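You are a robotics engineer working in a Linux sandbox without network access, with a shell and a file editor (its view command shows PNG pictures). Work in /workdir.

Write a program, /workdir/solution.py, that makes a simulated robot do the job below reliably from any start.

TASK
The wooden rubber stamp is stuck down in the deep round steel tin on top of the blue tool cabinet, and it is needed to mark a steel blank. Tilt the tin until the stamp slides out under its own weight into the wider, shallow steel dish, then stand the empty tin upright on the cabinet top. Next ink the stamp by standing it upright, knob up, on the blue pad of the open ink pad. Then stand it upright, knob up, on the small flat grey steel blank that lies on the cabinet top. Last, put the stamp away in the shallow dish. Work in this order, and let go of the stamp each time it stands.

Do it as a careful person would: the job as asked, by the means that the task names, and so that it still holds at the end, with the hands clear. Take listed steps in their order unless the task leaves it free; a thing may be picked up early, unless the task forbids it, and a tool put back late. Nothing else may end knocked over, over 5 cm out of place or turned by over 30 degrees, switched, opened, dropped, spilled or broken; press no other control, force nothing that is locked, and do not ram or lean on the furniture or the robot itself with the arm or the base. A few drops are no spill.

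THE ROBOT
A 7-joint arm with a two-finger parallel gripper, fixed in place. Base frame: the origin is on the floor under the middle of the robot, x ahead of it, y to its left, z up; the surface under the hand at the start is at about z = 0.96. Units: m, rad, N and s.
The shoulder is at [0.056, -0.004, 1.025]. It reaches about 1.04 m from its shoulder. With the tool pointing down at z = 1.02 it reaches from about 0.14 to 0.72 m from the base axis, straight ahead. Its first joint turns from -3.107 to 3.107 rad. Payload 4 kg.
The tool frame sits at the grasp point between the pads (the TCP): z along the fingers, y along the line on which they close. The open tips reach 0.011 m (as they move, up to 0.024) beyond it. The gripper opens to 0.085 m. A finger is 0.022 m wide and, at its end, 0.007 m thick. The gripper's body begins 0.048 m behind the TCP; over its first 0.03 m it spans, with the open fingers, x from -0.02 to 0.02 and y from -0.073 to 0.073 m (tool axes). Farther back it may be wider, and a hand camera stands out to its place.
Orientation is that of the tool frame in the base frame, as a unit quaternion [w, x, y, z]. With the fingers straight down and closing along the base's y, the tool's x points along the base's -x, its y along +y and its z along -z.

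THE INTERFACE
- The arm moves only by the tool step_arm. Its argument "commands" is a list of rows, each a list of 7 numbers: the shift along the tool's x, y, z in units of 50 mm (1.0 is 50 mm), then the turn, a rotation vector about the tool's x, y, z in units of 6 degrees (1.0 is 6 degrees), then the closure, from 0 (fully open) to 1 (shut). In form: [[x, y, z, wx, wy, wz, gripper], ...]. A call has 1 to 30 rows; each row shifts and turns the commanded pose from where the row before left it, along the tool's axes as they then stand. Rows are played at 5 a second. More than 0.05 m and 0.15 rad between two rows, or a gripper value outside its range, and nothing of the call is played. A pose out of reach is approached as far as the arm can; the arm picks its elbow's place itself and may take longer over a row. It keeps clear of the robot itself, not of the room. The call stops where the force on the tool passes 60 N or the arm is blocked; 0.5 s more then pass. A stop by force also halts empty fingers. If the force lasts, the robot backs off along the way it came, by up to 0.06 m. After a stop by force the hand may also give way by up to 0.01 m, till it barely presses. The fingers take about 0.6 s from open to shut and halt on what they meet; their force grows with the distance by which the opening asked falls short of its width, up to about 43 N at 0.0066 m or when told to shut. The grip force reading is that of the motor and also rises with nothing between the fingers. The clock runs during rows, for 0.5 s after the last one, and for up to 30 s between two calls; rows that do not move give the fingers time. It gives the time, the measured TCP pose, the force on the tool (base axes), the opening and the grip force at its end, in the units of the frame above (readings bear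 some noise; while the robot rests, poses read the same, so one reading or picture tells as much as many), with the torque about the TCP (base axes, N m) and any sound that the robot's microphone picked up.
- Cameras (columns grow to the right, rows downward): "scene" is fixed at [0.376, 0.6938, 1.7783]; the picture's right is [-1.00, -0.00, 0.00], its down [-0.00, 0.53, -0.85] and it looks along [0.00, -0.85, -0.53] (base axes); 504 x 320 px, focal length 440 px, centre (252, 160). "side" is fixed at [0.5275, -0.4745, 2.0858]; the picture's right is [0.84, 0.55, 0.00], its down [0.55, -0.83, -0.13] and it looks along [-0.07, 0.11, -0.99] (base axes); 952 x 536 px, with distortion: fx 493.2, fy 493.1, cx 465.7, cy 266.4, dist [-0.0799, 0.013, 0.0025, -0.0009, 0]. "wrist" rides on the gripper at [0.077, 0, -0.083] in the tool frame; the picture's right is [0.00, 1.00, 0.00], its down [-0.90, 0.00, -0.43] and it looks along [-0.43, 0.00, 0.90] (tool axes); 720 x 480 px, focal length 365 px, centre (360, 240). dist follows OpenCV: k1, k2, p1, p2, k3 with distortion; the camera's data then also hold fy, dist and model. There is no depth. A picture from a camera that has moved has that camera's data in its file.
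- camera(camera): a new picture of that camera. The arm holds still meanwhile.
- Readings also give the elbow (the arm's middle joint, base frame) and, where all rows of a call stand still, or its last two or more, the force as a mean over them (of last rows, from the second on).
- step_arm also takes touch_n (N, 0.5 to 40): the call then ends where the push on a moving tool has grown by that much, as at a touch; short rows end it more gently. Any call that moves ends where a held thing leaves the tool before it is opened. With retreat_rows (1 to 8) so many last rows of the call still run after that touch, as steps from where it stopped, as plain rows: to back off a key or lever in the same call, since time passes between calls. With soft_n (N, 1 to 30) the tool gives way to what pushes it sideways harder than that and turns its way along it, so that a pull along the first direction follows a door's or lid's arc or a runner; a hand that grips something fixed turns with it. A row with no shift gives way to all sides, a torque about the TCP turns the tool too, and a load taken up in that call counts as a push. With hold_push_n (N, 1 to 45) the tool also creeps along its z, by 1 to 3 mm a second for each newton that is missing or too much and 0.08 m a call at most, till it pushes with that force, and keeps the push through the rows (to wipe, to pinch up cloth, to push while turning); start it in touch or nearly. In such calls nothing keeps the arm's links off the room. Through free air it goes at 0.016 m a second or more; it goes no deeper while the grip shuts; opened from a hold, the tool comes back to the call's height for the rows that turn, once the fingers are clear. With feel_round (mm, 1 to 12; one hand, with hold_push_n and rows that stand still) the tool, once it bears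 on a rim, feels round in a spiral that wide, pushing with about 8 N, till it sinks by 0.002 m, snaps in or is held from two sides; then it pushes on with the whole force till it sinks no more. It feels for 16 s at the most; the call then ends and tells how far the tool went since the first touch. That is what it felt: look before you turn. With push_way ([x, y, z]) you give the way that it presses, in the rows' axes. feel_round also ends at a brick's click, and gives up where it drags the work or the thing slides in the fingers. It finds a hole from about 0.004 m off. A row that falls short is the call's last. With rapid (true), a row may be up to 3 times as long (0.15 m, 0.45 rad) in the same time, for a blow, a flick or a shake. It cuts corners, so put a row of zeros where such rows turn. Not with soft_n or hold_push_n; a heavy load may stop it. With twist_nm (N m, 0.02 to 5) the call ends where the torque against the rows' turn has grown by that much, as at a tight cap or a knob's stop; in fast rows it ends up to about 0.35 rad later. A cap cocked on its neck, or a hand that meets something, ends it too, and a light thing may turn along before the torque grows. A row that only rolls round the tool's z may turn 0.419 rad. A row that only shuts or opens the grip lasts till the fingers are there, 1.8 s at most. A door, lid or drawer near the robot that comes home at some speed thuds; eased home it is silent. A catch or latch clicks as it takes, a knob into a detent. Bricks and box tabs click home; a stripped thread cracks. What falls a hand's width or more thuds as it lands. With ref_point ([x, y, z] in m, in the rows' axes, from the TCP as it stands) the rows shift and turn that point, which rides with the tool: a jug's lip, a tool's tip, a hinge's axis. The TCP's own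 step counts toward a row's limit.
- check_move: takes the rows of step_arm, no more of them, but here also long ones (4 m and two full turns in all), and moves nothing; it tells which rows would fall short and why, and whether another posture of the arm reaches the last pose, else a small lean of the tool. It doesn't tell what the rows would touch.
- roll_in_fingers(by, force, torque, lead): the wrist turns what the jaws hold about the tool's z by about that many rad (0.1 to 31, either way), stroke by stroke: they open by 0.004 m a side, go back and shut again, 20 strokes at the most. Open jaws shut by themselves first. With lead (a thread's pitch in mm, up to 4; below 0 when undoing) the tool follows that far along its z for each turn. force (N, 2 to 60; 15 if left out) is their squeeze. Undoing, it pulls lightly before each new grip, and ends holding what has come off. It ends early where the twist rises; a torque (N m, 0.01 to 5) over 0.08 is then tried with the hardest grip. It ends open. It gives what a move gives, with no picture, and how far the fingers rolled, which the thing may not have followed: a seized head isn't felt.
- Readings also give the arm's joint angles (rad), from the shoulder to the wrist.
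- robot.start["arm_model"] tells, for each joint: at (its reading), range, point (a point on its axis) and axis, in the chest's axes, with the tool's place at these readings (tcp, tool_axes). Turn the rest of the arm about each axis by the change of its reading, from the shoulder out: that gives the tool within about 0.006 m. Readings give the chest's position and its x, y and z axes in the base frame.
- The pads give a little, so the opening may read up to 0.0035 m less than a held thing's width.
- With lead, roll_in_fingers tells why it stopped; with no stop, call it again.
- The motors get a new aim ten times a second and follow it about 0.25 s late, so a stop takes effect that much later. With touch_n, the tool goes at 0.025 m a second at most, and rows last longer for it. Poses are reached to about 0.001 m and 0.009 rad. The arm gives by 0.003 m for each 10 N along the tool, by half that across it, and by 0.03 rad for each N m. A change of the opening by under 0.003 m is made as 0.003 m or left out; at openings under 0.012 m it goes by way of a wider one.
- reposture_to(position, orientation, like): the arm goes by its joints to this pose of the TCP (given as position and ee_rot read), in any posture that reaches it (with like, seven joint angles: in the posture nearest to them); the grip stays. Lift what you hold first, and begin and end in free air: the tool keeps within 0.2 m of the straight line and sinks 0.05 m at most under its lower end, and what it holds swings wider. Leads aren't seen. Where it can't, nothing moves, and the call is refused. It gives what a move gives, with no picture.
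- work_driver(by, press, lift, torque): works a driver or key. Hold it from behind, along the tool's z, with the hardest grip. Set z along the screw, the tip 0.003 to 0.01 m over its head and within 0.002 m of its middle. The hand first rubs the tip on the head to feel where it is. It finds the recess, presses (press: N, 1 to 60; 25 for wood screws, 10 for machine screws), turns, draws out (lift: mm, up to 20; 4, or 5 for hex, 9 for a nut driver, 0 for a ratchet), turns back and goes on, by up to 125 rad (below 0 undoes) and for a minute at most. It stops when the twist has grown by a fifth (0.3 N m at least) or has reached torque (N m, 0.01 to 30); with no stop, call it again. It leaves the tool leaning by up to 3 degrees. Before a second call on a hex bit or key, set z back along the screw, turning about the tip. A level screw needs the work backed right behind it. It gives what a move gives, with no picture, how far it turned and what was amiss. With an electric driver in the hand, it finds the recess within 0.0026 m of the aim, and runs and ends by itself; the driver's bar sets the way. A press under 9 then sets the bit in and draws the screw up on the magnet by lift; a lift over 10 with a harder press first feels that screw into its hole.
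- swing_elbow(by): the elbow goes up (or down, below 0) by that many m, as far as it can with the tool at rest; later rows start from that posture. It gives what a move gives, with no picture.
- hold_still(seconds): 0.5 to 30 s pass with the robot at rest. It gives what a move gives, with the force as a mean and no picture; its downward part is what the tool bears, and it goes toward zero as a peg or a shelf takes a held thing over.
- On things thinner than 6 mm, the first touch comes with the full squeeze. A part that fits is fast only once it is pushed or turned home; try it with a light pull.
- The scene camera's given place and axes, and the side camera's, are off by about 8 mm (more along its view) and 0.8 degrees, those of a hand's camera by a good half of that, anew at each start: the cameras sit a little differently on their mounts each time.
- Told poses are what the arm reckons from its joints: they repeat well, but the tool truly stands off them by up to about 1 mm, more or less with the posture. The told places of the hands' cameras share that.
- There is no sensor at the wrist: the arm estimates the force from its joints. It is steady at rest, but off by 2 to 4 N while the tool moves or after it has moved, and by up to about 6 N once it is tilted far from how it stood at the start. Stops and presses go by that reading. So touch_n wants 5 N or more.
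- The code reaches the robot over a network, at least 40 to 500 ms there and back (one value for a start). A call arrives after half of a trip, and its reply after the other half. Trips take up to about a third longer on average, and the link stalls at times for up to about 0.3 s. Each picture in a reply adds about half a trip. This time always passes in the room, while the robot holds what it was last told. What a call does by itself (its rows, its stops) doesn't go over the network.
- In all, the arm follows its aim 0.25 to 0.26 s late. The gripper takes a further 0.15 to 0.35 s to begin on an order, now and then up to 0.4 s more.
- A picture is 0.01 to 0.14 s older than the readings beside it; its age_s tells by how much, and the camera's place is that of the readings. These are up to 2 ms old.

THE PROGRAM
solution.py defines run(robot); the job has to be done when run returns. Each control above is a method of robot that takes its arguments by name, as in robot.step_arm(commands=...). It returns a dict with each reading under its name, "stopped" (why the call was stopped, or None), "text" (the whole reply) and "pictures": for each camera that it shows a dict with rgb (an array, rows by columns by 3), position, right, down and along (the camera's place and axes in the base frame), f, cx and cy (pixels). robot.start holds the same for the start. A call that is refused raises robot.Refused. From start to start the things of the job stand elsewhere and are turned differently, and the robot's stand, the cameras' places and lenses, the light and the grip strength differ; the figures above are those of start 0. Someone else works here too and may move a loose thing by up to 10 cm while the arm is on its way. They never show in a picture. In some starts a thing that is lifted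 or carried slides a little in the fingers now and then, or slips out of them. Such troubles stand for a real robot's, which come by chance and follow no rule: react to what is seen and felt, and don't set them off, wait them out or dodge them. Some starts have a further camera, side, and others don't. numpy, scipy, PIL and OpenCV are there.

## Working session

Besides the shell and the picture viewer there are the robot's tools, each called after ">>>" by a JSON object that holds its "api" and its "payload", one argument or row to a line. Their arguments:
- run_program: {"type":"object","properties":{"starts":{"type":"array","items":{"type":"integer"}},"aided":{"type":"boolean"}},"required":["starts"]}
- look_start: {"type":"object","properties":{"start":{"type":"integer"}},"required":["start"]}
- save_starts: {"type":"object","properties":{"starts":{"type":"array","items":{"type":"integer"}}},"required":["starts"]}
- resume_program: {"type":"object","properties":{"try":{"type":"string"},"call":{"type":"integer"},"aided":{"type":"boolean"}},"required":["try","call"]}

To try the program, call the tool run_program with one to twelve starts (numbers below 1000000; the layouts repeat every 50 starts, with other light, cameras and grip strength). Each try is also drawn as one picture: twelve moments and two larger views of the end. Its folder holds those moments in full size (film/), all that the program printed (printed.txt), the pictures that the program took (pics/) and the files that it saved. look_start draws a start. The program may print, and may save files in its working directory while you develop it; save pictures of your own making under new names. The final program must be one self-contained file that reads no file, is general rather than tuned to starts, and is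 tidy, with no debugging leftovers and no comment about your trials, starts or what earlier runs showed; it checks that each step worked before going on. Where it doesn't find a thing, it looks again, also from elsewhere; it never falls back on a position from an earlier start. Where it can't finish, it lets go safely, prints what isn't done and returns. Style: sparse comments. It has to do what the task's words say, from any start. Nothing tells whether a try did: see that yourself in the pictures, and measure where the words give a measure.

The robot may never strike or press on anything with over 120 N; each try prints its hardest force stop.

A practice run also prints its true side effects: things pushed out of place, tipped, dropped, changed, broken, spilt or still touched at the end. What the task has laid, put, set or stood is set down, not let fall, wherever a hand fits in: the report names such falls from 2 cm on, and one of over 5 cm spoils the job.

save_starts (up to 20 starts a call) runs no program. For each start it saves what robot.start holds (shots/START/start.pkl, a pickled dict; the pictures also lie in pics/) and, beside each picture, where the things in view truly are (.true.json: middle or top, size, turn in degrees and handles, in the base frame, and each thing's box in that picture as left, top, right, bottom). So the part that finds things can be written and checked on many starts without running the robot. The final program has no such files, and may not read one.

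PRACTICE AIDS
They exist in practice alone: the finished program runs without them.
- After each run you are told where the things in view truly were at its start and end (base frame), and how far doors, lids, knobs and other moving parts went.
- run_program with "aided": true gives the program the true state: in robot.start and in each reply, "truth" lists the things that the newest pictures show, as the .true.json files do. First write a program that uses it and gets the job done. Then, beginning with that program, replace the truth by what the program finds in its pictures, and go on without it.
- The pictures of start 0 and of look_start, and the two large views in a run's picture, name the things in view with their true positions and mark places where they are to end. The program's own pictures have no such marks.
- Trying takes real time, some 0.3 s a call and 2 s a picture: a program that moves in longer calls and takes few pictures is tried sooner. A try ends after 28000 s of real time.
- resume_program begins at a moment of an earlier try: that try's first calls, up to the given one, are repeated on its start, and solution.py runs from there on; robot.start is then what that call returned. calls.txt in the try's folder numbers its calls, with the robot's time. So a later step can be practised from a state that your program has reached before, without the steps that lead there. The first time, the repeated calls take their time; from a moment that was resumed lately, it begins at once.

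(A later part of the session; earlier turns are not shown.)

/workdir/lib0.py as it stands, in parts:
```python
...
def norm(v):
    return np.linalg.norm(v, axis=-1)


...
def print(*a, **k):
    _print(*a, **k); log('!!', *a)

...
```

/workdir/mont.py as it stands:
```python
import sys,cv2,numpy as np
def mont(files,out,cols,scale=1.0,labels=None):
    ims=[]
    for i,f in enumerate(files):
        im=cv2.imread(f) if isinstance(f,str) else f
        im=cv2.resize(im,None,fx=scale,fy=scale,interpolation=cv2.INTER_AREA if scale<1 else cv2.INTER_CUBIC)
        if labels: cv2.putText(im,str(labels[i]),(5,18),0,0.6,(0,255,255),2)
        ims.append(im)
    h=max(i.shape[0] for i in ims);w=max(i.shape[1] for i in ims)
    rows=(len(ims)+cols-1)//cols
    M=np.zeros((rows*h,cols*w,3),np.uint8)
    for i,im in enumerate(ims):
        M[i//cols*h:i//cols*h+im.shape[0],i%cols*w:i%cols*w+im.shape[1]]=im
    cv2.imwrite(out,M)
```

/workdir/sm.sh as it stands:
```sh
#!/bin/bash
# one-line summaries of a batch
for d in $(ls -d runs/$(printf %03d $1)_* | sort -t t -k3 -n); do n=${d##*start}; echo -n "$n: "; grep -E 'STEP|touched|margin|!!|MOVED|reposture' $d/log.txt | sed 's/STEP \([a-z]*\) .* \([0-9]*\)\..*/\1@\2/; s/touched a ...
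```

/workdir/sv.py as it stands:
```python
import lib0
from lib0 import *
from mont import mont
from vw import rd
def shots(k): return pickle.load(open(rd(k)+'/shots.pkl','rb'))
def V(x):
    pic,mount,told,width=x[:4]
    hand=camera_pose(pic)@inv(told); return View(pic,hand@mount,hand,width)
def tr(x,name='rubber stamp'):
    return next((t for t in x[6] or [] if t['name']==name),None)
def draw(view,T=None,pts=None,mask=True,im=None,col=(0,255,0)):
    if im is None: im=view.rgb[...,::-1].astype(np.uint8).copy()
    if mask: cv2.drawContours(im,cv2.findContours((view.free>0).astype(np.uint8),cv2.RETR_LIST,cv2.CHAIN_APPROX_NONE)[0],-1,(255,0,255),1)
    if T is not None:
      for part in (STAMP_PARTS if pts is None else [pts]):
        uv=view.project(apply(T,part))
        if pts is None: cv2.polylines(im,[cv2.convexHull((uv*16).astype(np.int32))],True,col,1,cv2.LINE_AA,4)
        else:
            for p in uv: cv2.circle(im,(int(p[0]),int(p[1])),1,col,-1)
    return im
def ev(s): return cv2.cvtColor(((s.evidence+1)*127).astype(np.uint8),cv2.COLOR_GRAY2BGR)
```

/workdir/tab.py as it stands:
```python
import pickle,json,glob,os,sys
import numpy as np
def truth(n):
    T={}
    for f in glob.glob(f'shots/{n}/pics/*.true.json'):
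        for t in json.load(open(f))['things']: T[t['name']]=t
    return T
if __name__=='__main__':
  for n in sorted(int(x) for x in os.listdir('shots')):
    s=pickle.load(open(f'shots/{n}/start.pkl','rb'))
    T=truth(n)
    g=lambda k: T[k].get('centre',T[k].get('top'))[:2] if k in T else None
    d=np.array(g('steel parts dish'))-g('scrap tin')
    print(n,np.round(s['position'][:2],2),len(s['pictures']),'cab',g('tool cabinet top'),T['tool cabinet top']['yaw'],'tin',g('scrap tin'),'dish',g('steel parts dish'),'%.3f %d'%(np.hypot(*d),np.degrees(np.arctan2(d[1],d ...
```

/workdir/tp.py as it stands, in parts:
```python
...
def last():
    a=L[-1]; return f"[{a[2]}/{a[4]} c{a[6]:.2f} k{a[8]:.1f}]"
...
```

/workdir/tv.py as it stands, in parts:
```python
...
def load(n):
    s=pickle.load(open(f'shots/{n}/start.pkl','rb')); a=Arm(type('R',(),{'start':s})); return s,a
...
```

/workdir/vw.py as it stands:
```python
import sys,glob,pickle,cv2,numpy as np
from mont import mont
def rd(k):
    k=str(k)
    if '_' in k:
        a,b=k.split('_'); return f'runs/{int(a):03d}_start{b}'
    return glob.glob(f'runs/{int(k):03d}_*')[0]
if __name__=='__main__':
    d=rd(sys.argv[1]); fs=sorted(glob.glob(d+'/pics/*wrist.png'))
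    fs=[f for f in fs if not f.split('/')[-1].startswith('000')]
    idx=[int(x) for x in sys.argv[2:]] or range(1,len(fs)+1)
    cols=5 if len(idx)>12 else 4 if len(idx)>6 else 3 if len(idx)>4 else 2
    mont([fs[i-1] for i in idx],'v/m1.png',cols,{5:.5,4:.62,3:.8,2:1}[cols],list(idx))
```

>>> {"api": "run_program", "payload": {
  "starts": [9,10,11,12,13,14,15,16,17,18,19,20],
  "aided": true
}}

```text
start 9: the program ran to its end; ended at 274 s after 104 calls; force stops 0; side effects: none; picture: runs/013_start9/film.png
truly, at the start (base frame, m): scrap tin middle [0.6, -0.215, 0.997], turned -90.0 degrees; steel parts dish middle [0.529, -0.39, 0.981], turned 177.0 degrees; tool cabinet top top [0.526, -0.37, 0.96], turned -90.0 degrees; rubber stamp middle [0.6, -0.215, 1.003], turned -90.0 degrees; ink pad middle [0.397, -0.583, 0.968], turned 122.0 degrees; short steel blank middle [0.386, -0.294, 0.964], turned 53.0 degrees; top tool cabinet drawer middle [0.427, -0.37, 0.872], slid to 0.0 (shut 0.0, open 0.375)
truly, at the end (base frame, m): scrap tin middle [0.603, -0.193, 0.997], turned -39.0 degrees; steel parts dish middle [0.529, -0.39, 0.981], turned 177.0 degrees; tool cabinet top top [0.526, -0.37, 0.96], turned -90.0 degrees; rubber stamp middle [0.529, -0.39, 1.013], turned -104.0 degrees; ink pad middle [0.397, -0.583, 0.968], turned 122.0 degrees; short steel blank middle [0.386, -0.294, 0.964], turned 53.0 degrees; top tool cabinet drawer middle [0.427, -0.37, 0.872], slid to 0.0 (shut 0.0, open 0.375); masking tape middle [0.66, -0.565, 0.972], turned -90.0 degrees; second tool cabinet drawer middle [0.427, -0.37, 0.779], slid to 0.0 (shut 0.0, open 0.375); third tool cabinet drawer middle [0.427, -0.37, 0.685], slid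 to 0.0 (shut 0.0, open 0.375)
truly, parts that move: top tool cabinet drawer slides from 0 (shut) to 375 (open) mm: 0 at the start, 0 to 0 on the way, 0 at the end; second tool cabinet drawer slides from 0 (shut) to 375 (open) mm: 0 at the start, 0 to 0 on the way, 0 at the end; third tool cabinet drawer slides from 0 (shut) to 375 (open) mm: 0 at the start, 0 to 0 on the way, 0 at the end; fourth tool cabinet drawer slides from 0 (shut) to 375 (open) mm: 0 at the start, 0 to 0 on the way, 0 at the end
Done.

start 10: the program ran to its end; ended at 275 s after 113 calls; force stops 0; side effects: none; picture: runs/013_start10/film.png
truly, at the start (base frame, m): scrap tin middle [0.55, -0.153, 0.997], turned -90.0 degrees; steel parts dish middle [0.589, -0.339, 0.981], turned -111.0 degrees; tool cabinet top top [0.476, -0.42, 0.96], turned -90.0 degrees; rubber stamp middle [0.55, -0.153, 1.003], turned -90.0 degrees; ink pad middle [0.331, -0.431, 0.968], turned -2.0 degrees; short steel blank middle [0.309, -0.278, 0.964], turned -45.0 degrees; top tool cabinet drawer middle [0.377, -0.42, 0.872], slid to 0.0 (shut 0.0, open 0.375)
truly, at the end (base frame, m): scrap tin middle [0.535, -0.178, 0.997], turned -76.0 degrees; steel parts dish middle [0.589, -0.339, 0.981], turned -111.0 degrees; tool cabinet top top [0.476, -0.42, 0.96], turned -90.0 degrees; rubber stamp middle [0.587, -0.339, 1.013], turned 151.0 degrees; ink pad middle [0.331, -0.431, 0.968], turned -2.0 degrees; short steel blank middle [0.309, -0.278, 0.964], turned -45.0 degrees; masking tape middle [0.61, -0.503, 0.972], turned -90.0 degrees; top tool cabinet drawer middle [0.377, -0.42, 0.872], slid to 0.0 (shut 0.0, open 0.375); second tool cabinet drawer middle [0.377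, -0.42, 0.779], slid to 0.0 (shut 0.0, open 0.375)
truly, parts that move: top tool cabinet drawer slides from 0 (shut) to 375 (open) mm: 0 at the start, 0 to 0 on the way, 0 at the end; second tool cabinet drawer slides from 0 (shut) to 375 (open) mm: 0 at the start, 0 to 0 on the way, 0 at the end; third tool cabinet drawer slides from 0 (shut) to 375 (open) mm: 0 at the start, 0 to 0 on the way, 0 at the end
Done.

start 11: the program ran to its end; ended at 317 s after 138 calls; force stops 0; side effects: none; picture: runs/013_start11/film.png
truly, at the start (base frame, m): scrap tin middle [0.55, -0.185, 0.997], turned -90.0 degrees; steel parts dish middle [0.586, -0.36, 0.981], turned 6.0 degrees; tool cabinet top top [0.476, -0.32, 0.96], turned -90.0 degrees; rubber stamp middle [0.55, -0.185, 1.003], turned -90.0 degrees; ink pad middle [0.367, -0.502, 0.968], turned 137.0 degrees; short steel blank middle [0.294, -0.098, 0.964], turned 99.0 degrees; top tool cabinet drawer middle [0.377, -0.32, 0.872], slid to 0.0 (shut 0.0, open 0.375)
truly, at the end (base frame, m): scrap tin middle [0.54, -0.158, 0.997], turned -78.0 degrees; steel parts dish middle [0.586, -0.36, 0.981], turned 6.0 degrees; tool cabinet top top [0.476, -0.32, 0.96], turned -90.0 degrees; rubber stamp middle [0.586, -0.358, 1.013], turned -77.0 degrees; ink pad middle [0.367, -0.502, 0.968], turned 137.0 degrees; short steel blank middle [0.294, -0.098, 0.964], turned 99.0 degrees; masking tape middle [0.61, -0.535, 0.972], turned -90.0 degrees; top tool cabinet drawer middle [0.377, -0.32, 0.872], slid to 0.0 (shut 0.0, open 0.375); second tool cabinet drawer middle [0.377, -0.32, 0.779], slid to 0.0 (shut 0.0, open 0.375)
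truly, parts that move: top tool cabinet drawer slides from 0 (shut) to 375 (open) mm: 0 at the start, 0 to 0 on the way, 0 at the end; second tool cabinet drawer slides from 0 (shut) to 375 (open) mm: 0 at the start, 0 to 0 on the way, 0 at the end; third tool cabinet drawer slides from 0 (shut) to 375 (open) mm: 0 at the start, 0 to 0 on the way, 0 at the end
the arm did not get there (stopped in row 10: the arm was blocked (forearm on the robot's body); the commanded pose is now the measured one)
the stamp has slipped out of the fingers
the stamp has slipped out of the fingers
Done.

start 12: the program ran to its end; ended at 294 s after 126 calls; force stops 0; side effects: none; picture: runs/013_start12/film.png
truly, at the start (base frame, m): scrap tin middle [0.55, -0.198, 0.997], turned -90.0 degrees; steel parts dish middle [0.58, -0.354, 0.981], turned -90.0 degrees; tool cabinet top top [0.476, -0.42, 0.96], turned -90.0 degrees; rubber stamp middle [0.55, -0.198, 1.003], turned -90.0 degrees; ink pad middle [0.433, -0.594, 0.968], turned 63.0 degrees; short steel blank middle [0.427, -0.307, 0.964], turned 47.0 degrees; top tool cabinet drawer middle [0.377, -0.42, 0.872], slid to 0.0 (shut 0.0, open 0.375)
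truly, at the end (base frame, m): scrap tin middle [0.531, -0.18, 0.997], turned -46.0 degrees; steel parts dish middle [0.58, -0.354, 0.981], turned -90.0 degrees; tool cabinet top top [0.476, -0.42, 0.96], turned -90.0 degrees; rubber stamp middle [0.581, -0.356, 1.013], turned -135.0 degrees; ink pad middle [0.433, -0.594, 0.968], turned 63.0 degrees; short steel blank middle [0.427, -0.307, 0.964], turned 47.0 degrees; masking tape middle [0.61, -0.548, 0.972], turned -90.0 degrees; top tool cabinet drawer middle [0.377, -0.42, 0.872], slid to 0.0 (shut 0.0, open 0.375)
truly, parts that move: top tool cabinet drawer slides from 0 (shut) to 375 (open) mm: 0 at the start, 0 to 0 on the way, 0 at the end
the stamp has slipped out of the fingers
Done.

start 13: the program ran to its end; ended at 303 s after 126 calls; force stops 0; side effects: none; picture: runs/013_start13/film.png
truly, at the start (base frame, m): scrap tin middle [0.6, -0.226, 0.997], turned -90.0 degrees; steel parts dish middle [0.594, -0.399, 0.981], turned 95.0 degrees; tool cabinet top top [0.526, -0.37, 0.96], turned -90.0 degrees; rubber stamp middle [0.6, -0.226, 1.003], turned -90.0 degrees; ink pad middle [0.384, -0.495, 0.968], turned -172.0 degrees; short steel blank middle [0.362, -0.149, 0.964], turned 0.0 degrees
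truly, at the end (base frame, m): scrap tin middle [0.597, -0.176, 0.997], turned -77.0 degrees; steel parts dish middle [0.594, -0.399, 0.981], turned 95.0 degrees; tool cabinet top top [0.526, -0.37, 0.96], turned -90.0 degrees; rubber stamp middle [0.592, -0.399, 1.013], turned 149.0 degrees; ink pad middle [0.384, -0.495, 0.968], turned -172.0 degrees; short steel blank middle [0.362, -0.149, 0.964], turned 0.0 degrees; masking tape middle [0.66, -0.576, 0.972], turned -90.0 degrees; top tool cabinet drawer middle [0.427, -0.37, 0.872], slid to 0.0 (shut 0.0, open 0.375)
truly, parts that move: top tool cabinet drawer slides from 0 (shut) to 375 (open) mm: 0 at the start, 0 to 0 on the way, 0 at the end
Done.

start 14: the program ran to its end; ended at 191 s after 85 calls; force stops 0; side effects: none; picture: runs/013_start14/film.png
truly, at the start (base frame, m): scrap tin middle [0.578, -0.31, 0.997], turned -90.0 degrees; steel parts dish middle [0.58, -0.49, 0.981], turned -67.0 degrees; tool cabinet top top [0.476, -0.42, 0.96], turned -90.0 degrees; rubber stamp middle [0.578, -0.31, 1.003], turned -90.0 degrees; ink pad middle [0.372, -0.445, 0.968], turned -15.0 degrees; short steel blank middle [0.32, -0.185, 0.964], turned -70.0 degrees
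truly, at the end (base frame, m): scrap tin middle [0.576, -0.28, 0.997], turned -62.0 degrees; steel parts dish middle [0.58, -0.49, 0.981], turned -67.0 degrees; tool cabinet top top [0.476, -0.42, 0.96], turned -90.0 degrees; rubber stamp middle [0.322, -0.427, 0.986], turned -146.0 degrees; ink pad middle [0.372, -0.444, 0.968], turned -15.0 degrees; short steel blank middle [0.32, -0.185, 0.964], turned -70.0 degrees; top tool cabinet drawer middle [0.377, -0.42, 0.872], slid to 0.0 (shut 0.0, open 0.375); second tool cabinet drawer middle [0.377, -0.42, 0.779], slid to 0.0 (shut 0.0, open 0.375); masking tape middle [0.638, -0.66, 0.972], turned -90.0 degrees; third tool cabinet drawer middle [0.377, -0.42, 0.685], slid to 0.0 (shut 0.0, open 0.375)
truly, parts that move: top tool cabinet drawer slides from 0 (shut) to 375 (open) mm: 0 at the start, 0 to 0 on the way, 0 at the end; second tool cabinet drawer slides from 0 (shut) to 375 (open) mm: 0 at the start, 0 to 0 on the way, 0 at the end; third tool cabinet drawer slides from 0 (shut) to 375 (open) mm: 0 at the start, 0 to 0 on the way, 0 at the end
the arm keeps its posture: it found no way there; nothing moved
there is no way to set the stamp down
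the arm keeps its posture: it found no way there; nothing moved
there is no way to set the stamp down
the arm keeps its posture: it found no way there; nothing moved
there is no way to set the stamp down
the arm keeps its posture: it found no way there; nothing moved
there is no way to set the stamp down
the arm keeps its posture: it found no way there; nothing moved
there is no way to set the stamp down
the arm keeps its posture: it found no way there; nothing moved
there is no way to set the stamp down
the arm keeps its posture: it found no way there; nothing moved
there is no way to set the stamp down
the arm keeps its posture: it found no way there; nothing moved
Not done: ink the stamp; stand the stamp on the blank; put the stamp in the dish

start 15: the program ran to its end; ended at 291 s after 125 calls; force stops 0; side effects: none; picture: runs/013_start15/film.png
truly, at the start (base frame, m): scrap tin middle [0.6, -0.213, 0.997], turned -90.0 degrees; steel parts dish middle [0.617, -0.389, 0.981], turned -10.0 degrees; tool cabinet top top [0.526, -0.37, 0.96], turned -90.0 degrees; rubber stamp middle [0.6, -0.213, 1.003], turned -90.0 degrees; ink pad middle [0.427, -0.549, 0.968], turned -32.0 degrees; short steel blank middle [0.415, -0.296, 0.964], turned -139.0 degrees; top tool cabinet drawer middle [0.427, -0.37, 0.872], slid to 0.0 (shut 0.0, open 0.375)
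truly, at the end (base frame, m): scrap tin middle [0.595, -0.157, 0.997], turned -90.0 degrees; steel parts dish middle [0.617, -0.389, 0.981], turned -10.0 degrees; tool cabinet top top [0.526, -0.37, 0.96], turned -90.0 degrees; rubber stamp middle [0.614, -0.388, 1.013], turned -165.0 degrees; ink pad middle [0.427, -0.549, 0.968], turned -32.0 degrees; short steel blank middle [0.415, -0.296, 0.964], turned -139.0 degrees; masking tape middle [0.66, -0.563, 0.972], turned -90.0 degrees; top tool cabinet drawer middle [0.427, -0.37, 0.872], slid to 0.0 (shut 0.0, open 0.375); second tool cabinet drawer middle [0.427, -0.37, 0.779], slid to 0.0 (shut 0.0, open 0.375)
truly, parts that move: top tool cabinet drawer slides from 0 (shut) to 375 (open) mm: 0 at the start, 0 to 0 on the way, 0 at the end; second tool cabinet drawer slides from 0 (shut) to 375 (open) mm: 0 at the start, 0 to 0 on the way, 0 at the end; third tool cabinet drawer slides from 0 (shut) to 375 (open) mm: 0 at the start, 0 to 0 on the way, 0 at the end
Done.

start 16: the program ran to its end; ended at 297 s after 115 calls; force stops 0; side effects: none; picture: runs/013_start16/film.png
truly, at the start (base frame, m): scrap tin middle [0.6, -0.116, 0.997], turned -90.0 degrees; steel parts dish middle [0.615, -0.295, 0.981], turned 177.0 degrees; tool cabinet top top [0.526, -0.37, 0.96], turned -90.0 degrees; rubber stamp middle [0.6, -0.116, 1.003], turned -90.0 degrees; ink pad middle [0.433, -0.606, 0.968], turned 158.0 degrees; short steel blank middle [0.441, -0.27, 0.964], turned 149.0 degrees
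truly, at the end (base frame, m): scrap tin middle [0.481, -0.124, 0.997], turned -72.0 degrees; steel parts dish middle [0.615, -0.295, 0.981], turned 177.0 degrees; tool cabinet top top [0.526, -0.37, 0.96], turned -90.0 degrees; rubber stamp middle [0.614, -0.295, 1.013], turned -180.0 degrees; ink pad middle [0.433, -0.606, 0.968], turned 158.0 degrees; short steel blank middle [0.441, -0.27, 0.964], turned 149.0 degrees; masking tape middle [0.66, -0.466, 0.972], turned -90.0 degrees; top tool cabinet drawer middle [0.427, -0.37, 0.872], slid to 0.0 (shut 0.0, open 0.375); second tool cabinet drawer middle [0.427, -0.37, 0.779], slid to 0.0 (shut 0.0, open 0.375)
truly, parts that move: top tool cabinet drawer slides from 0 (shut) to 375 (open) mm: 0 at the start, 0 to 0 on the way, 0 at the end; second tool cabinet drawer slides from 0 (shut) to 375 (open) mm: 0 at the start, 0 to 0 on the way, 0 at the end; third tool cabinet drawer slides from 0 (shut) to 375 (open) mm: 0 at the start, 0 to 0 on the way, 0 at the end
the pad is no longer where it was
Done.

start 17: the program ran to its end; ended at 277 s after 104 calls; force stops 0; side effects: none; picture: runs/013_start17/film.png
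truly, at the start (base frame, m): scrap tin middle [0.55, -0.118, 0.997], turned -90.0 degrees; steel parts dish middle [0.592, -0.29, 0.981], turned 111.0 degrees; tool cabinet top top [0.476, -0.37, 0.96], turned -90.0 degrees; rubber stamp middle [0.55, -0.118, 1.003], turned -90.0 degrees; ink pad middle [0.42, -0.549, 0.968], turned -148.0 degrees; short steel blank middle [0.36, -0.27, 0.964], turned -171.0 degrees
truly, at the end (base frame, m): scrap tin middle [0.546, -0.127, 0.997], turned -90.0 degrees; steel parts dish middle [0.592, -0.29, 0.981], turned 111.0 degrees; tool cabinet top top [0.476, -0.37, 0.96], turned -90.0 degrees; rubber stamp middle [0.588, -0.288, 1.013], turned -105.0 degrees; ink pad middle [0.42, -0.549, 0.968], turned -148.0 degrees; short steel blank middle [0.36, -0.27, 0.964], turned -171.0 degrees; masking tape middle [0.61, -0.468, 0.972], turned -90.0 degrees; top tool cabinet drawer middle [0.377, -0.37, 0.872], slid to 0.0 (shut 0.0, open 0.375); second tool cabinet drawer middle [0.377, -0.37, 0.779], slid to 0.0 (shut 0.0, open 0.375)
truly, parts that move: top tool cabinet drawer slides from 0 (shut) to 375 (open) mm: 0 at the start, 0 to 0 on the way, 0 at the end; second tool cabinet drawer slides from 0 (shut) to 375 (open) mm: 0 at the start, 0 to 0 on the way, 0 at the end; third tool cabinet drawer slides from 0 (shut) to 375 (open) mm: 0 at the start, 0 to 0 on the way, 0 at the end
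Done.

start 18: the program ran to its end; ended at 318 s after 126 calls; force stops 0; side effects: none; picture: runs/013_start18/film.png
truly, at the start (base frame, m): scrap tin middle [0.55, -0.146, 0.997], turned -90.0 degrees; steel parts dish middle [0.411, -0.395, 0.981], turned -74.0 degrees; tool cabinet top top [0.476, -0.42, 0.96], turned -90.0 degrees; rubber stamp middle [0.55, -0.142, 1.003], turned -90.0 degrees; ink pad middle [0.403, -0.638, 0.968], turned 138.0 degrees; short steel blank middle [0.419, -0.219, 0.964], turned 17.0 degrees
truly, at the end (base frame, m): scrap tin middle [0.6, -0.173, 0.997], turned -92.0 degrees; steel parts dish middle [0.411, -0.395, 0.981], turned -74.0 degrees; tool cabinet top top [0.476, -0.42, 0.96], turned -90.0 degrees; rubber stamp middle [0.409, -0.394, 1.013], turned 120.0 degrees; ink pad middle [0.403, -0.638, 0.968], turned 138.0 degrees; short steel blank middle [0.419, -0.219, 0.964], turned 17.0 degrees; top tool cabinet drawer middle [0.377, -0.42, 0.872], slid to 0.0 (shut 0.0, open 0.375); masking tape middle [0.61, -0.491, 0.972], turned -90.0 degrees; second tool cabinet drawer middle [0.377, -0.42, 0.779], slid to 0.0 (shut 0.0, open 0.375); third tool cabinet drawer middle [0.377, -0.42, 0.685], slid to 0.0 (shut 0.0, open 0.375)
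truly, parts that move: top tool cabinet drawer slides from 0 (shut) to 375 (open) mm: 0 at the start, 0 to 0 on the way, 0 at the end; second tool cabinet drawer slides from 0 (shut) to 375 (open) mm: 0 at the start, 0 to 0 on the way, 0 at the end; third tool cabinet drawer slides from 0 (shut) to 375 (open) mm: 0 at the start, 0 to 0 on the way, 0 at the end; fourth tool cabinet drawer slides from 0 (shut) to 375 (open) mm: 0 at the start, 0 to 0 on the way, 0 at the end
the stamp has slipped out of the fingers
Done.

start 19: the program ran to its end; ended at 369 s after 128 calls; force stops 0; side effects: none; picture: runs/013_start19/film.png
truly, at the start (base frame, m): scrap tin middle [0.55, -0.29, 0.997], turned -90.0 degrees; steel parts dish middle [0.54, -0.44, 0.981], turned -90.0 degrees; tool cabinet top top [0.476, -0.37, 0.96], turned -90.0 degrees; rubber stamp middle [0.55, -0.29, 1.003], turned -90.0 degrees; ink pad middle [0.365, -0.608, 0.968], turned 90.0 degrees; short steel blank middle [0.321, -0.139, 0.964], turned 179.0 degrees
truly, at the end (base frame, m): scrap tin middle [0.568, -0.207, 0.997], turned -97.0 degrees; steel parts dish middle [0.54, -0.44, 0.981], turned -91.0 degrees; tool cabinet top top [0.476, -0.37, 0.96], turned -90.0 degrees; rubber stamp middle [0.54, -0.439, 1.013], turned -29.0 degrees; ink pad middle [0.365, -0.608, 0.968], turned 90.0 degrees; short steel blank middle [0.321, -0.139, 0.964], turned 179.0 degrees; masking tape middle [0.61, -0.64, 0.972], turned -90.0 degrees; top tool cabinet drawer middle [0.377, -0.37, 0.872], slid to 0.0 (shut 0.0, open 0.375); second tool cabinet drawer middle [0.377, -0.37, 0.779], slid to 0.0 (shut 0.0, open 0.375)
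truly, parts that move: top tool cabinet drawer slides from 0 (shut) to 375 (open) mm: 0 at the start, 0 to 0 on the way, 0 at the end; second tool cabinet drawer slides from 0 (shut) to 375 (open) mm: 0 at the start, 0 to 0 on the way, 0 at the end; third tool cabinet drawer slides from 0 (shut) to 375 (open) mm: 0 at the start, 0 to 0 on the way, 0 at the end; fourth tool cabinet drawer slides from 0 (shut) to 375 (open) mm: 0 at the start, 0 to 0 on the way, 0 at the end
Done.

start 20: the program ran to its end; ended at 242 s after 103 calls; force stops 0; side effects: none; picture: runs/013_start20/film.png
truly, at the start (base frame, m): scrap tin middle [0.55, -0.146, 0.997], turned -90.0 degrees; steel parts dish middle [0.54, -0.336, 0.981], turned 88.0 degrees; tool cabinet top top [0.476, -0.32, 0.96], turned -90.0 degrees; rubber stamp middle [0.55, -0.146, 1.003], turned -90.0 degrees; ink pad middle [0.348, -0.429, 0.968], turned -51.0 degrees; short steel blank middle [0.408, -0.044, 0.964], turned -85.0 degrees; top tool cabinet drawer middle [0.377, -0.32, 0.872], slid to 0.0 (shut 0.0, open 0.375)
truly, at the end (base frame, m): scrap tin middle [0.568, -0.127, 0.997], turned -92.0 degrees; steel parts dish middle [0.54, -0.336, 0.981], turned 88.0 degrees; tool cabinet top top [0.476, -0.32, 0.96], turned -90.0 degrees; rubber stamp middle [0.54, -0.335, 1.013], turned -105.0 degrees; ink pad middle [0.348, -0.429, 0.968], turned -51.0 degrees; short steel blank middle [0.408, -0.044, 0.964], turned -85.0 degrees; masking tape middle [0.61, -0.496, 0.972], turned -90.0 degrees; top tool cabinet drawer middle [0.377, -0.32, 0.872], slid to 0.0 (shut 0.0, open 0.375); second tool cabinet drawer middle [0.377, -0.32, 0.779], slid to 0.0 (shut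 0.0, open 0.375)
truly, parts that move: top tool cabinet drawer slides from 0 (shut) to 375 (open) mm: 0 at the start, 0 to 0 on the way, 0 at the end; second tool cabinet drawer slides from 0 (shut) to 375 (open) mm: 0 at the start, 0 to 0 on the way, 0 at the end; third tool cabinet drawer slides from 0 (shut) to 375 (open) mm: 0 at the start, 0 to 0 on the way, 0 at the end
Done.
```

```bash
cd /workdir; ./sm.sh 13 | cut -c1-260; echo; W=250; grep -B7 -A3 'did not get there' runs/013_start11/log.txt | cut -c1-250 | grep -v find; echo; sed -n '/STEP ink/,/no way to set/p' runs/013_start14/log.txt | grep -v find | sed "s/('p tin[^)]*)//; s/ F \[.*\] w/ w/" | cut -c1-170 | tail -32
```

```text
9: find@0 pour@21 stand@85 t1 ink@110 t0 p(18,11,1) stand@170 t0 b(18,9,0) put@223 t-0 !Done. 
10: find@0 MOVED tape MOVED tape pour@49 stand@101 t-0 ink@122 t-0 p(18,13,0) stand@179 t0 b(17,9,0) put@230 t2 !Done. 
11: find@0 !arm did not get there (stopped in row 10: arm was blocked (forearm on robot's body); commanded pose is now measured one) RP pour@22 stand@78 t1 ink@100 t1 p(18,15,1) stand@155 !stamp SLIP t0 b(20,9,0) put@243 !stamp SLIP t2 !Done. 
12: find@0 pour@11 stand@71 t3 ink@96 t0 p(19,14,0) stand@157 !stamp SLIP t2 b(18,3,0) put@256 t1 !Done. 
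13: find@0 pour@22 stand@77 t1 ink@97 t2 p(-186,17,89) t1 p(19,16,1) stand@208 t2 b(17,10,0) put@254 t2 !Done. 
14: find@0 pour@21 stand@79 t1 ink@101 !arm keeps its posture: it found no way there; nothing moved RP !there is no way to set stamp down !arm keeps its posture: it found no way there; nothing moved RP !there is no way to set stamp down !arm keeps its posture:
15: find@0 pour@9 stand@68 t4 ink@92 t-0 p(-59,-277,90) t-0 p(18,15,0) stand@203 t2 b(18,10,0) put@250 t1 !Done. 
16: find@0 pour@55 stand@111 t0 ink@133 !pad is no longer where it was t-0 p(20,15,0) stand@207 t2 b(20,9,0) put@255 t2 !Done. 
17: find@0 pour@17 stand@83 t0 ink@109 t-0 p(20,15,1) stand@177 t0 b(19,10,0) put@226 t0 !Done. 
18: find@0 pour@53 stand@111 t1 ink@136 t2 p(18,11,0) stand@195 t1 b(19,6,1) put@246 !stamp SLIP t0 !Done. 
19: find@0 pour@22 stand@99 t2 ink@127 t-0 p(-158,-149,88) t0 p(19,16,0) stand@265 t0 b(20,8,0) put@319 t2 !Done. 
20: find@0 pour@10 stand@67 t1 ink@89 t2 p(20,15,0) stand@147 t0 b(20,8,1) put@199 t1 !Done. 

calibrated [-1.277, -2.713, 0.605, 12.353] 0.4699999988079071
  choose plan_look 400 tried 1 comfort 0.246 cost 0.39
  move 24 t 6.6 at [0.664, 0.066, 1.537] miss 1.6 0.003 q [0.15, -0.01, 0.19, 1.36, -1.16, 0.33, -0.66] dq 0.02 F [4.8, -8.1, 2.2] w 0.085
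  move 23 t 12.2 at [0.593, -0.016, 1.58] miss 409.4 1.687 q [-1.14, -0.28, -0.81, 1.44, -0.93, 0.19, -0.84] dq 1.15 F [7.0, -7.2, 1.7] w 0.085 stopped in row 10: the arm was blocked (forearm on the robot's body); the commanded pose is now the measur
!! the arm did not get there (stopped in row 10: the arm was blocked (forearm on the robot's body); the commanded pose is now the measured one)
  choose plan_look 400 tried 30 comfort 0.0 cost 0.433
  reposture [-0.739, -0.108, -0.0, 1.667, 0.039, 0.883, -0.06] [-0.75, -0.106, -0.003, 1.665, 0.03, 0.885, -0.044] 17.7
  choose plan_look 400 tried 2 comfort 0.294 cost 0.316

STEP ink the stamp 101.7
  choose plan_look 400 tried 1 comfort 0.63 cost 0.055
  move 14 t 107.0 at [0.368, -0.454, 1.095] miss 1.2 0.005 q [-0.83, 0.4, -0.1, 1.29, 0.43, 1.27, -1.18] dq 0.01 w 0.085
picture 14  ('stamp', [0.6, -0.482, 0.99], -78.0, 89, [[0.621, -0.478, 0.99]])
  choose plan_look 355 tried 1 comfort 0.532 cost 0.082
  move 13 t 113.5 at [0.587, -0.457, 1.082] miss 1.5 0.006 q [-0.67, 0.75, -0.22, 0.74, 0.46, 1.36, -0.81] dq 0.03 w 0.085
picture 15  ('stamp', [0.6, -0.482, 0.99], -78.0, 89, [[0.621, -0.478, 0.99]])
  stamp fit [0.598, -0.482, 0.991] [0.62, -0.478, 0.99] tilt 91 yaw 102 xz 0.022 q 0.945 [1574, 2892, 1611]
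  stamp fit [0.598, -0.482, 0.991] [0.62, -0.478, 0.991] tilt 90 yaw 102 xz 0.069 q 0.942 [2984, 2862, 2887, 2754, 2780, 2168]
  choose plan_pick 0 tried 1 comfort 0.0 cost inf
  choose plan_pick 0 tried 1 comfort 0.0 cost inf
  choose plan_pick 4 tried 3 comfort 0.204 cost 2.445
  move 22 t 120.4 at [0.612, -0.477, 1.059] miss 0.9 0.011 q [-0.88, 0.93, -0.6, 0.48, 0.43, 1.47, 0.84] dq 0.03 w 0.085
  grip 0.043 0.043 0.0 [0.1, -1.0, -0.8] [('mean force', [0.3, -1.26, -0.33])]
picture 16  ('stamp', [0.6, -0.482, 0.99], -78.0, 89, [[0.621, -0.478, 0.99]])
  stamp fit [0.599, -0.482, 0.989] [0.62, -0.478, 0.989] tilt 90 yaw 102 xz 0.014 q 0.917 [6685, 6373, 6285, 5896, 6014, 4288]
  move 1 t 123.9 at [0.612, -0.477, 1.042] miss 0.6 0.005 q [-0.9, 0.94, -0.6, 0.52, 0.42, 1.44, 0.84] dq 0.03 w 0.043
  move 6 t 125.9 at [0.612, -0.477, 1.006] miss 0.5 0.005 q [-0.92, 0.94, -0.6, 0.66, 0.42, 1.32, 0.81] dq 0.02 w 0.043
  grip 0.0 0.031 22.9 [1.1, -2.0, -0.6] [('mean force', [1.1, -1.88, -0.61])]
  move 4 t 129.0 at [0.612, -0.477, 1.037] miss 1.0 0.003 q [-0.9, 0.94, -0.59, 0.55, 0.41, 1.42, 0.83] dq 0.02 w 0.031
picture 17  ('stamp', [0.6, -0.483, 1.019], -80.0, 89, [[0.622, -0.479, 1.019]])
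  stamp fit [0.6, -0.482, 1.021] [0.622, -0.478, 1.021] tilt 89 yaw 101 xz -0.007 q 0.955 [3878, 3728, 3729, 3158, 3659, 3706, 3745, 3639, 3541]
  choose plan_set_down 0 tried 1 comfort 0.0 cost inf
  choose plan_set_down 0 tried 1 comfort 0.0 cost inf
  choose plan_set_down 0 tried 1 comfort 0.0 cost inf
  move 7 t 132.1 at [0.542, -0.412, 1.137] miss 1.0 0.002 q [-1.02, 0.66, -0.68, 0.8, 0.37, 1.47, 0.77] dq 0.04 w 0.031
!! the arm keeps its posture: it found no way there; nothing moved
  reposture [-0.309, 0.541, -0.0, 1.954, -1.317, -1.69, 0.662] [-1.021, 0.658, -0.682, 0.796, 0.368, 1.471, 0.77] 132.1
  choose plan_set_down 0 tried 1 comfort 0.0 cost inf
  choose plan_set_down 0 tried 1 comfort 0.0 cost inf
  choose plan_set_down 0 tried 1 comfort 0.0 cost inf
!! there is no way to set the stamp down
```

```bash
cd /workdir; export OMP_NUM_THREADS=1 OPENBLAS_NUM_THREADS=1; cat > mv.py <<'E'
from sv import *
import sys,glob
for r in sys.argv[1:]:
  for d in sorted(glob.glob(f'runs/{int(r):03d}_*')):
    k=f"{r}_{d.split('start')[1]}"; last={}
    try: S=shots(k)
    except Exception: continue
    for i,x in enumerate(S):
        for t in x[6] or []:
            if 'centre' in t and t['name']!='rubber stamp' and 'drawer' not in t['name']:
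                n=t['name']
                if n=='scrap tin' and any(y[4]=='tin' for y in S[:i+1]): continue
                if n in last and norm(np.array(t['centre'])-last[n])>0.006: print(k,'pic',i+1,n,last[n],t['centre'])
                last[n]=t['centre']
E
python3 mv.py 10 12 13; grep -B3 'MOVED' runs/013_start10/log.txt | cut -c1-100; grep -B4 'no longer' runs/013_start16/log.txt | cut -c1-200; python3 - <<'E'
from tp import *
for n in range(50):
    s=pickle.load(open(f'shots/{n}/start.pkl','rb')); q=np.round(s['joint angles'],1)
    if s['position'][2]>1.3 or abs(q[2])>.4: print(n,np.round(s['position'],2),q,np.round(s['ee_rot'],2))
E
python3 - <<'E'
from mont import mont
import glob
mont(['runs/013_start11/pics/000_scene.png']+sorted(glob.glob('runs/013_start11/film/*'))[:1]+['runs/013_start16/pics/'+sorted(f.split('/')[-1] for f in glob.glob('runs/013_start16/pics/*wrist.png'))[23]],'v/m1.png',3,1.2,[1,2,3])
E
```

```text
  move 11 t 30.2 at [0.339, -0.537, 1.164] miss 1.0 0.005 q [-0.95, 0.41, 0.16, 1.05, 0.03, 1.27, -0
picture 4 ('p tin', [0.55, -0.153, 0.997], -90.0, 0, None) ('stamp', [0.55, -0.153, 1.003], -90.0, 0
  find tape [0.595, -0.509] 0.0 0.876
MOVED tape
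--
  move 13 t 40.3 at [0.528, -0.495, 1.136] miss 0.9 0.006 q [-0.48, 0.5, 0.26, 1.14, 0.33, 0.96, -0.
picture 5 ('p tin', [0.55, -0.153, 0.997], -90.0, 0, None) ('stamp', [0.55, -0.153, 1.003], -90.0, 0
  find tape [0.608, -0.505] 0.0 0.991
MOVED tape
  move 24 t 168.5 at [0.448, -0.553, 1.074] miss 0.7 0.006 q [0.12, 0.95, 1.33, 1.64, 0.1, 0.3, 1.98] dq 0.03 F [-1.1, 0.0, -1.1] w 0.031
picture 22 ('p tin', [0.481, -0.124, 0.997], -72.0, 0, None) ('stamp', [0.446, -0.573, 1.049], 160.0, 3, [[0.446, -0.572, 1.071]])
  stamp fit [0.446, -0.572, 1.048] [0.446, -0.571, 1.07] tilt 2 yaw -23 xz -0.002 q 0.799 [2860, 2723, 2702, 2656, 2611, 2688, 2692, 2633, 2572]
  find pad [0.447, -0.57] 158.0 0.521
!! the pad is no longer where it was
1 [ 0.36 -0.09  1.25] [ 0.5  0.1  0.9  1.1 -0.1  2.  -2.8] [ 0. -0.  1.  0.]
4 [ 0.36 -0.1   1.25] [ 0.3  0.1  0.7  1.1 -0.   2.  -2.8] [0. 0. 1. 0.]
5 [ 0.37 -0.07  1.25] [ 0.8  0.1  1.1  1.2 -0.1  2.  -2.8] [ 0.  0.  1. -0.]
6 [ 0.34 -0.15  1.25] [ 0.   0.1  0.6  1.1 -0.   2.  -2.6] [ 0.  0.  1. -0.]
8 [ 0.35 -0.15  1.25] [ 0.   0.1  0.6  1.1 -0.   2.  -2.6] [0. 0. 1. 0.]
11 [ 0.35 -0.14  1.25] [-0.   0.1  0.5  1.1 -0.   2.  -2.7] [0. 0. 1. 0.]
14 [ 0.38 -0.02  1.25] [ 1.9 -0.4  1.3  1.2  0.4  2.   2.7] [0. 0. 1. 0.]
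16 [ 0.37 -0.07  1.25] [ 0.9  0.1  1.3  1.2 -0.1  2.  -2.8] [0. 0. 1. 0.]
17 [ 0.38 -0.02  1.25] [ 2.  -0.4  1.3  1.2  0.4  2.   2.7] [0. 0. 1. 0.]
19 [0.37 0.04 1.25] [ 2.1 -0.4  1.3  1.2  0.4  2.1  2.5] [0. 0. 1. 0.]
23 [0.37 0.08 1.25] [ 2.2 -0.2  1.6  1.2  0.3  2.   2.6] [0. 0. 1. 0.]
24 [ 0.37 -0.07  1.25] [ 0.6  0.1  0.9  1.1 -0.   2.  -2.8] [-0.  0.  1.  0.]
25 [ 0.37 -0.05  1.25] [ 0.9  0.1  1.2  1.2 -0.1  2.  -2.9] [-0.  0.  1.  0.]
28 [0.37 0.07 1.25] [ 2.1 -0.2  1.6  1.2  0.2  2.   2.7] [0. 0. 1. 0.]
29 [ 0.38 -0.02  1.25] [ 1.9 -0.4  1.3  1.2  0.4  2.   2.7] [0. 0. 1. 0.]
34 [ 0.34 -0.15  1.25] [-0.   0.1  0.5  1.1 -0.   2.  -2.6] [ 0. -0.  1.  0.]
35 [0.37 0.09 1.25] [ 2.2 -0.2  1.5  1.2  0.3  2.   2.6] [0. 0. 1. 0.]
37 [ 0.36 -0.1   1.25] [ 0.3  0.1  0.7  1.1 -0.   2.  -2.8] [0. 0. 1. 0.]
38 [ 0.37 -0.09  1.25] [ 0.5  0.1  0.8  1.1 -0.   2.  -2.8] [0. 0. 1. 0.]
39 [ 0.36 -0.11  1.25] [ 0.4  0.1  0.8  1.1 -0.   2.  -2.7] [0. 0. 1. 0.]
40 [ 0.36 -0.09  1.25] [ 0.4  0.1  0.8  1.1 -0.   2.  -2.8] [0. 0. 1. 0.]
41 [0.37 0.04 1.25] [ 2.1 -0.3  1.4  1.2  0.4  2.   2.6] [0. 0. 1. 0.]
43 [ 0.37 -0.06  1.25] [ 0.9  0.1  1.2  1.2 -0.1  2.  -2.8] [0. 0. 1. 0.]
44 [ 0.36 -0.12  1.25] [ 0.1  0.1  0.5  1.1 -0.   2.  -2.7] [0. 0. 1. 0.]
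45 [ 0.36 -0.1   1.25] [ 0.4  0.1  0.8  1.1 -0.   2.  -2.7] [0. 0. 1. 0.]
46 [0.37 0.05 1.25] [ 2.1 -0.3  1.4  1.2  0.4  2.   2.6] [ 0.  0.  1. -0.]
47 [0.37 0.03 1.25] [ 2.1 -0.4  1.3  1.2  0.4  2.1  2.5] [ 0.  0.  1. -0.]
48 [ 0.33 -0.18  1.25] [-0.2  0.1  0.5  1.1 -0.   2.  -2.5] [-0.  0.  1.  0.]
```

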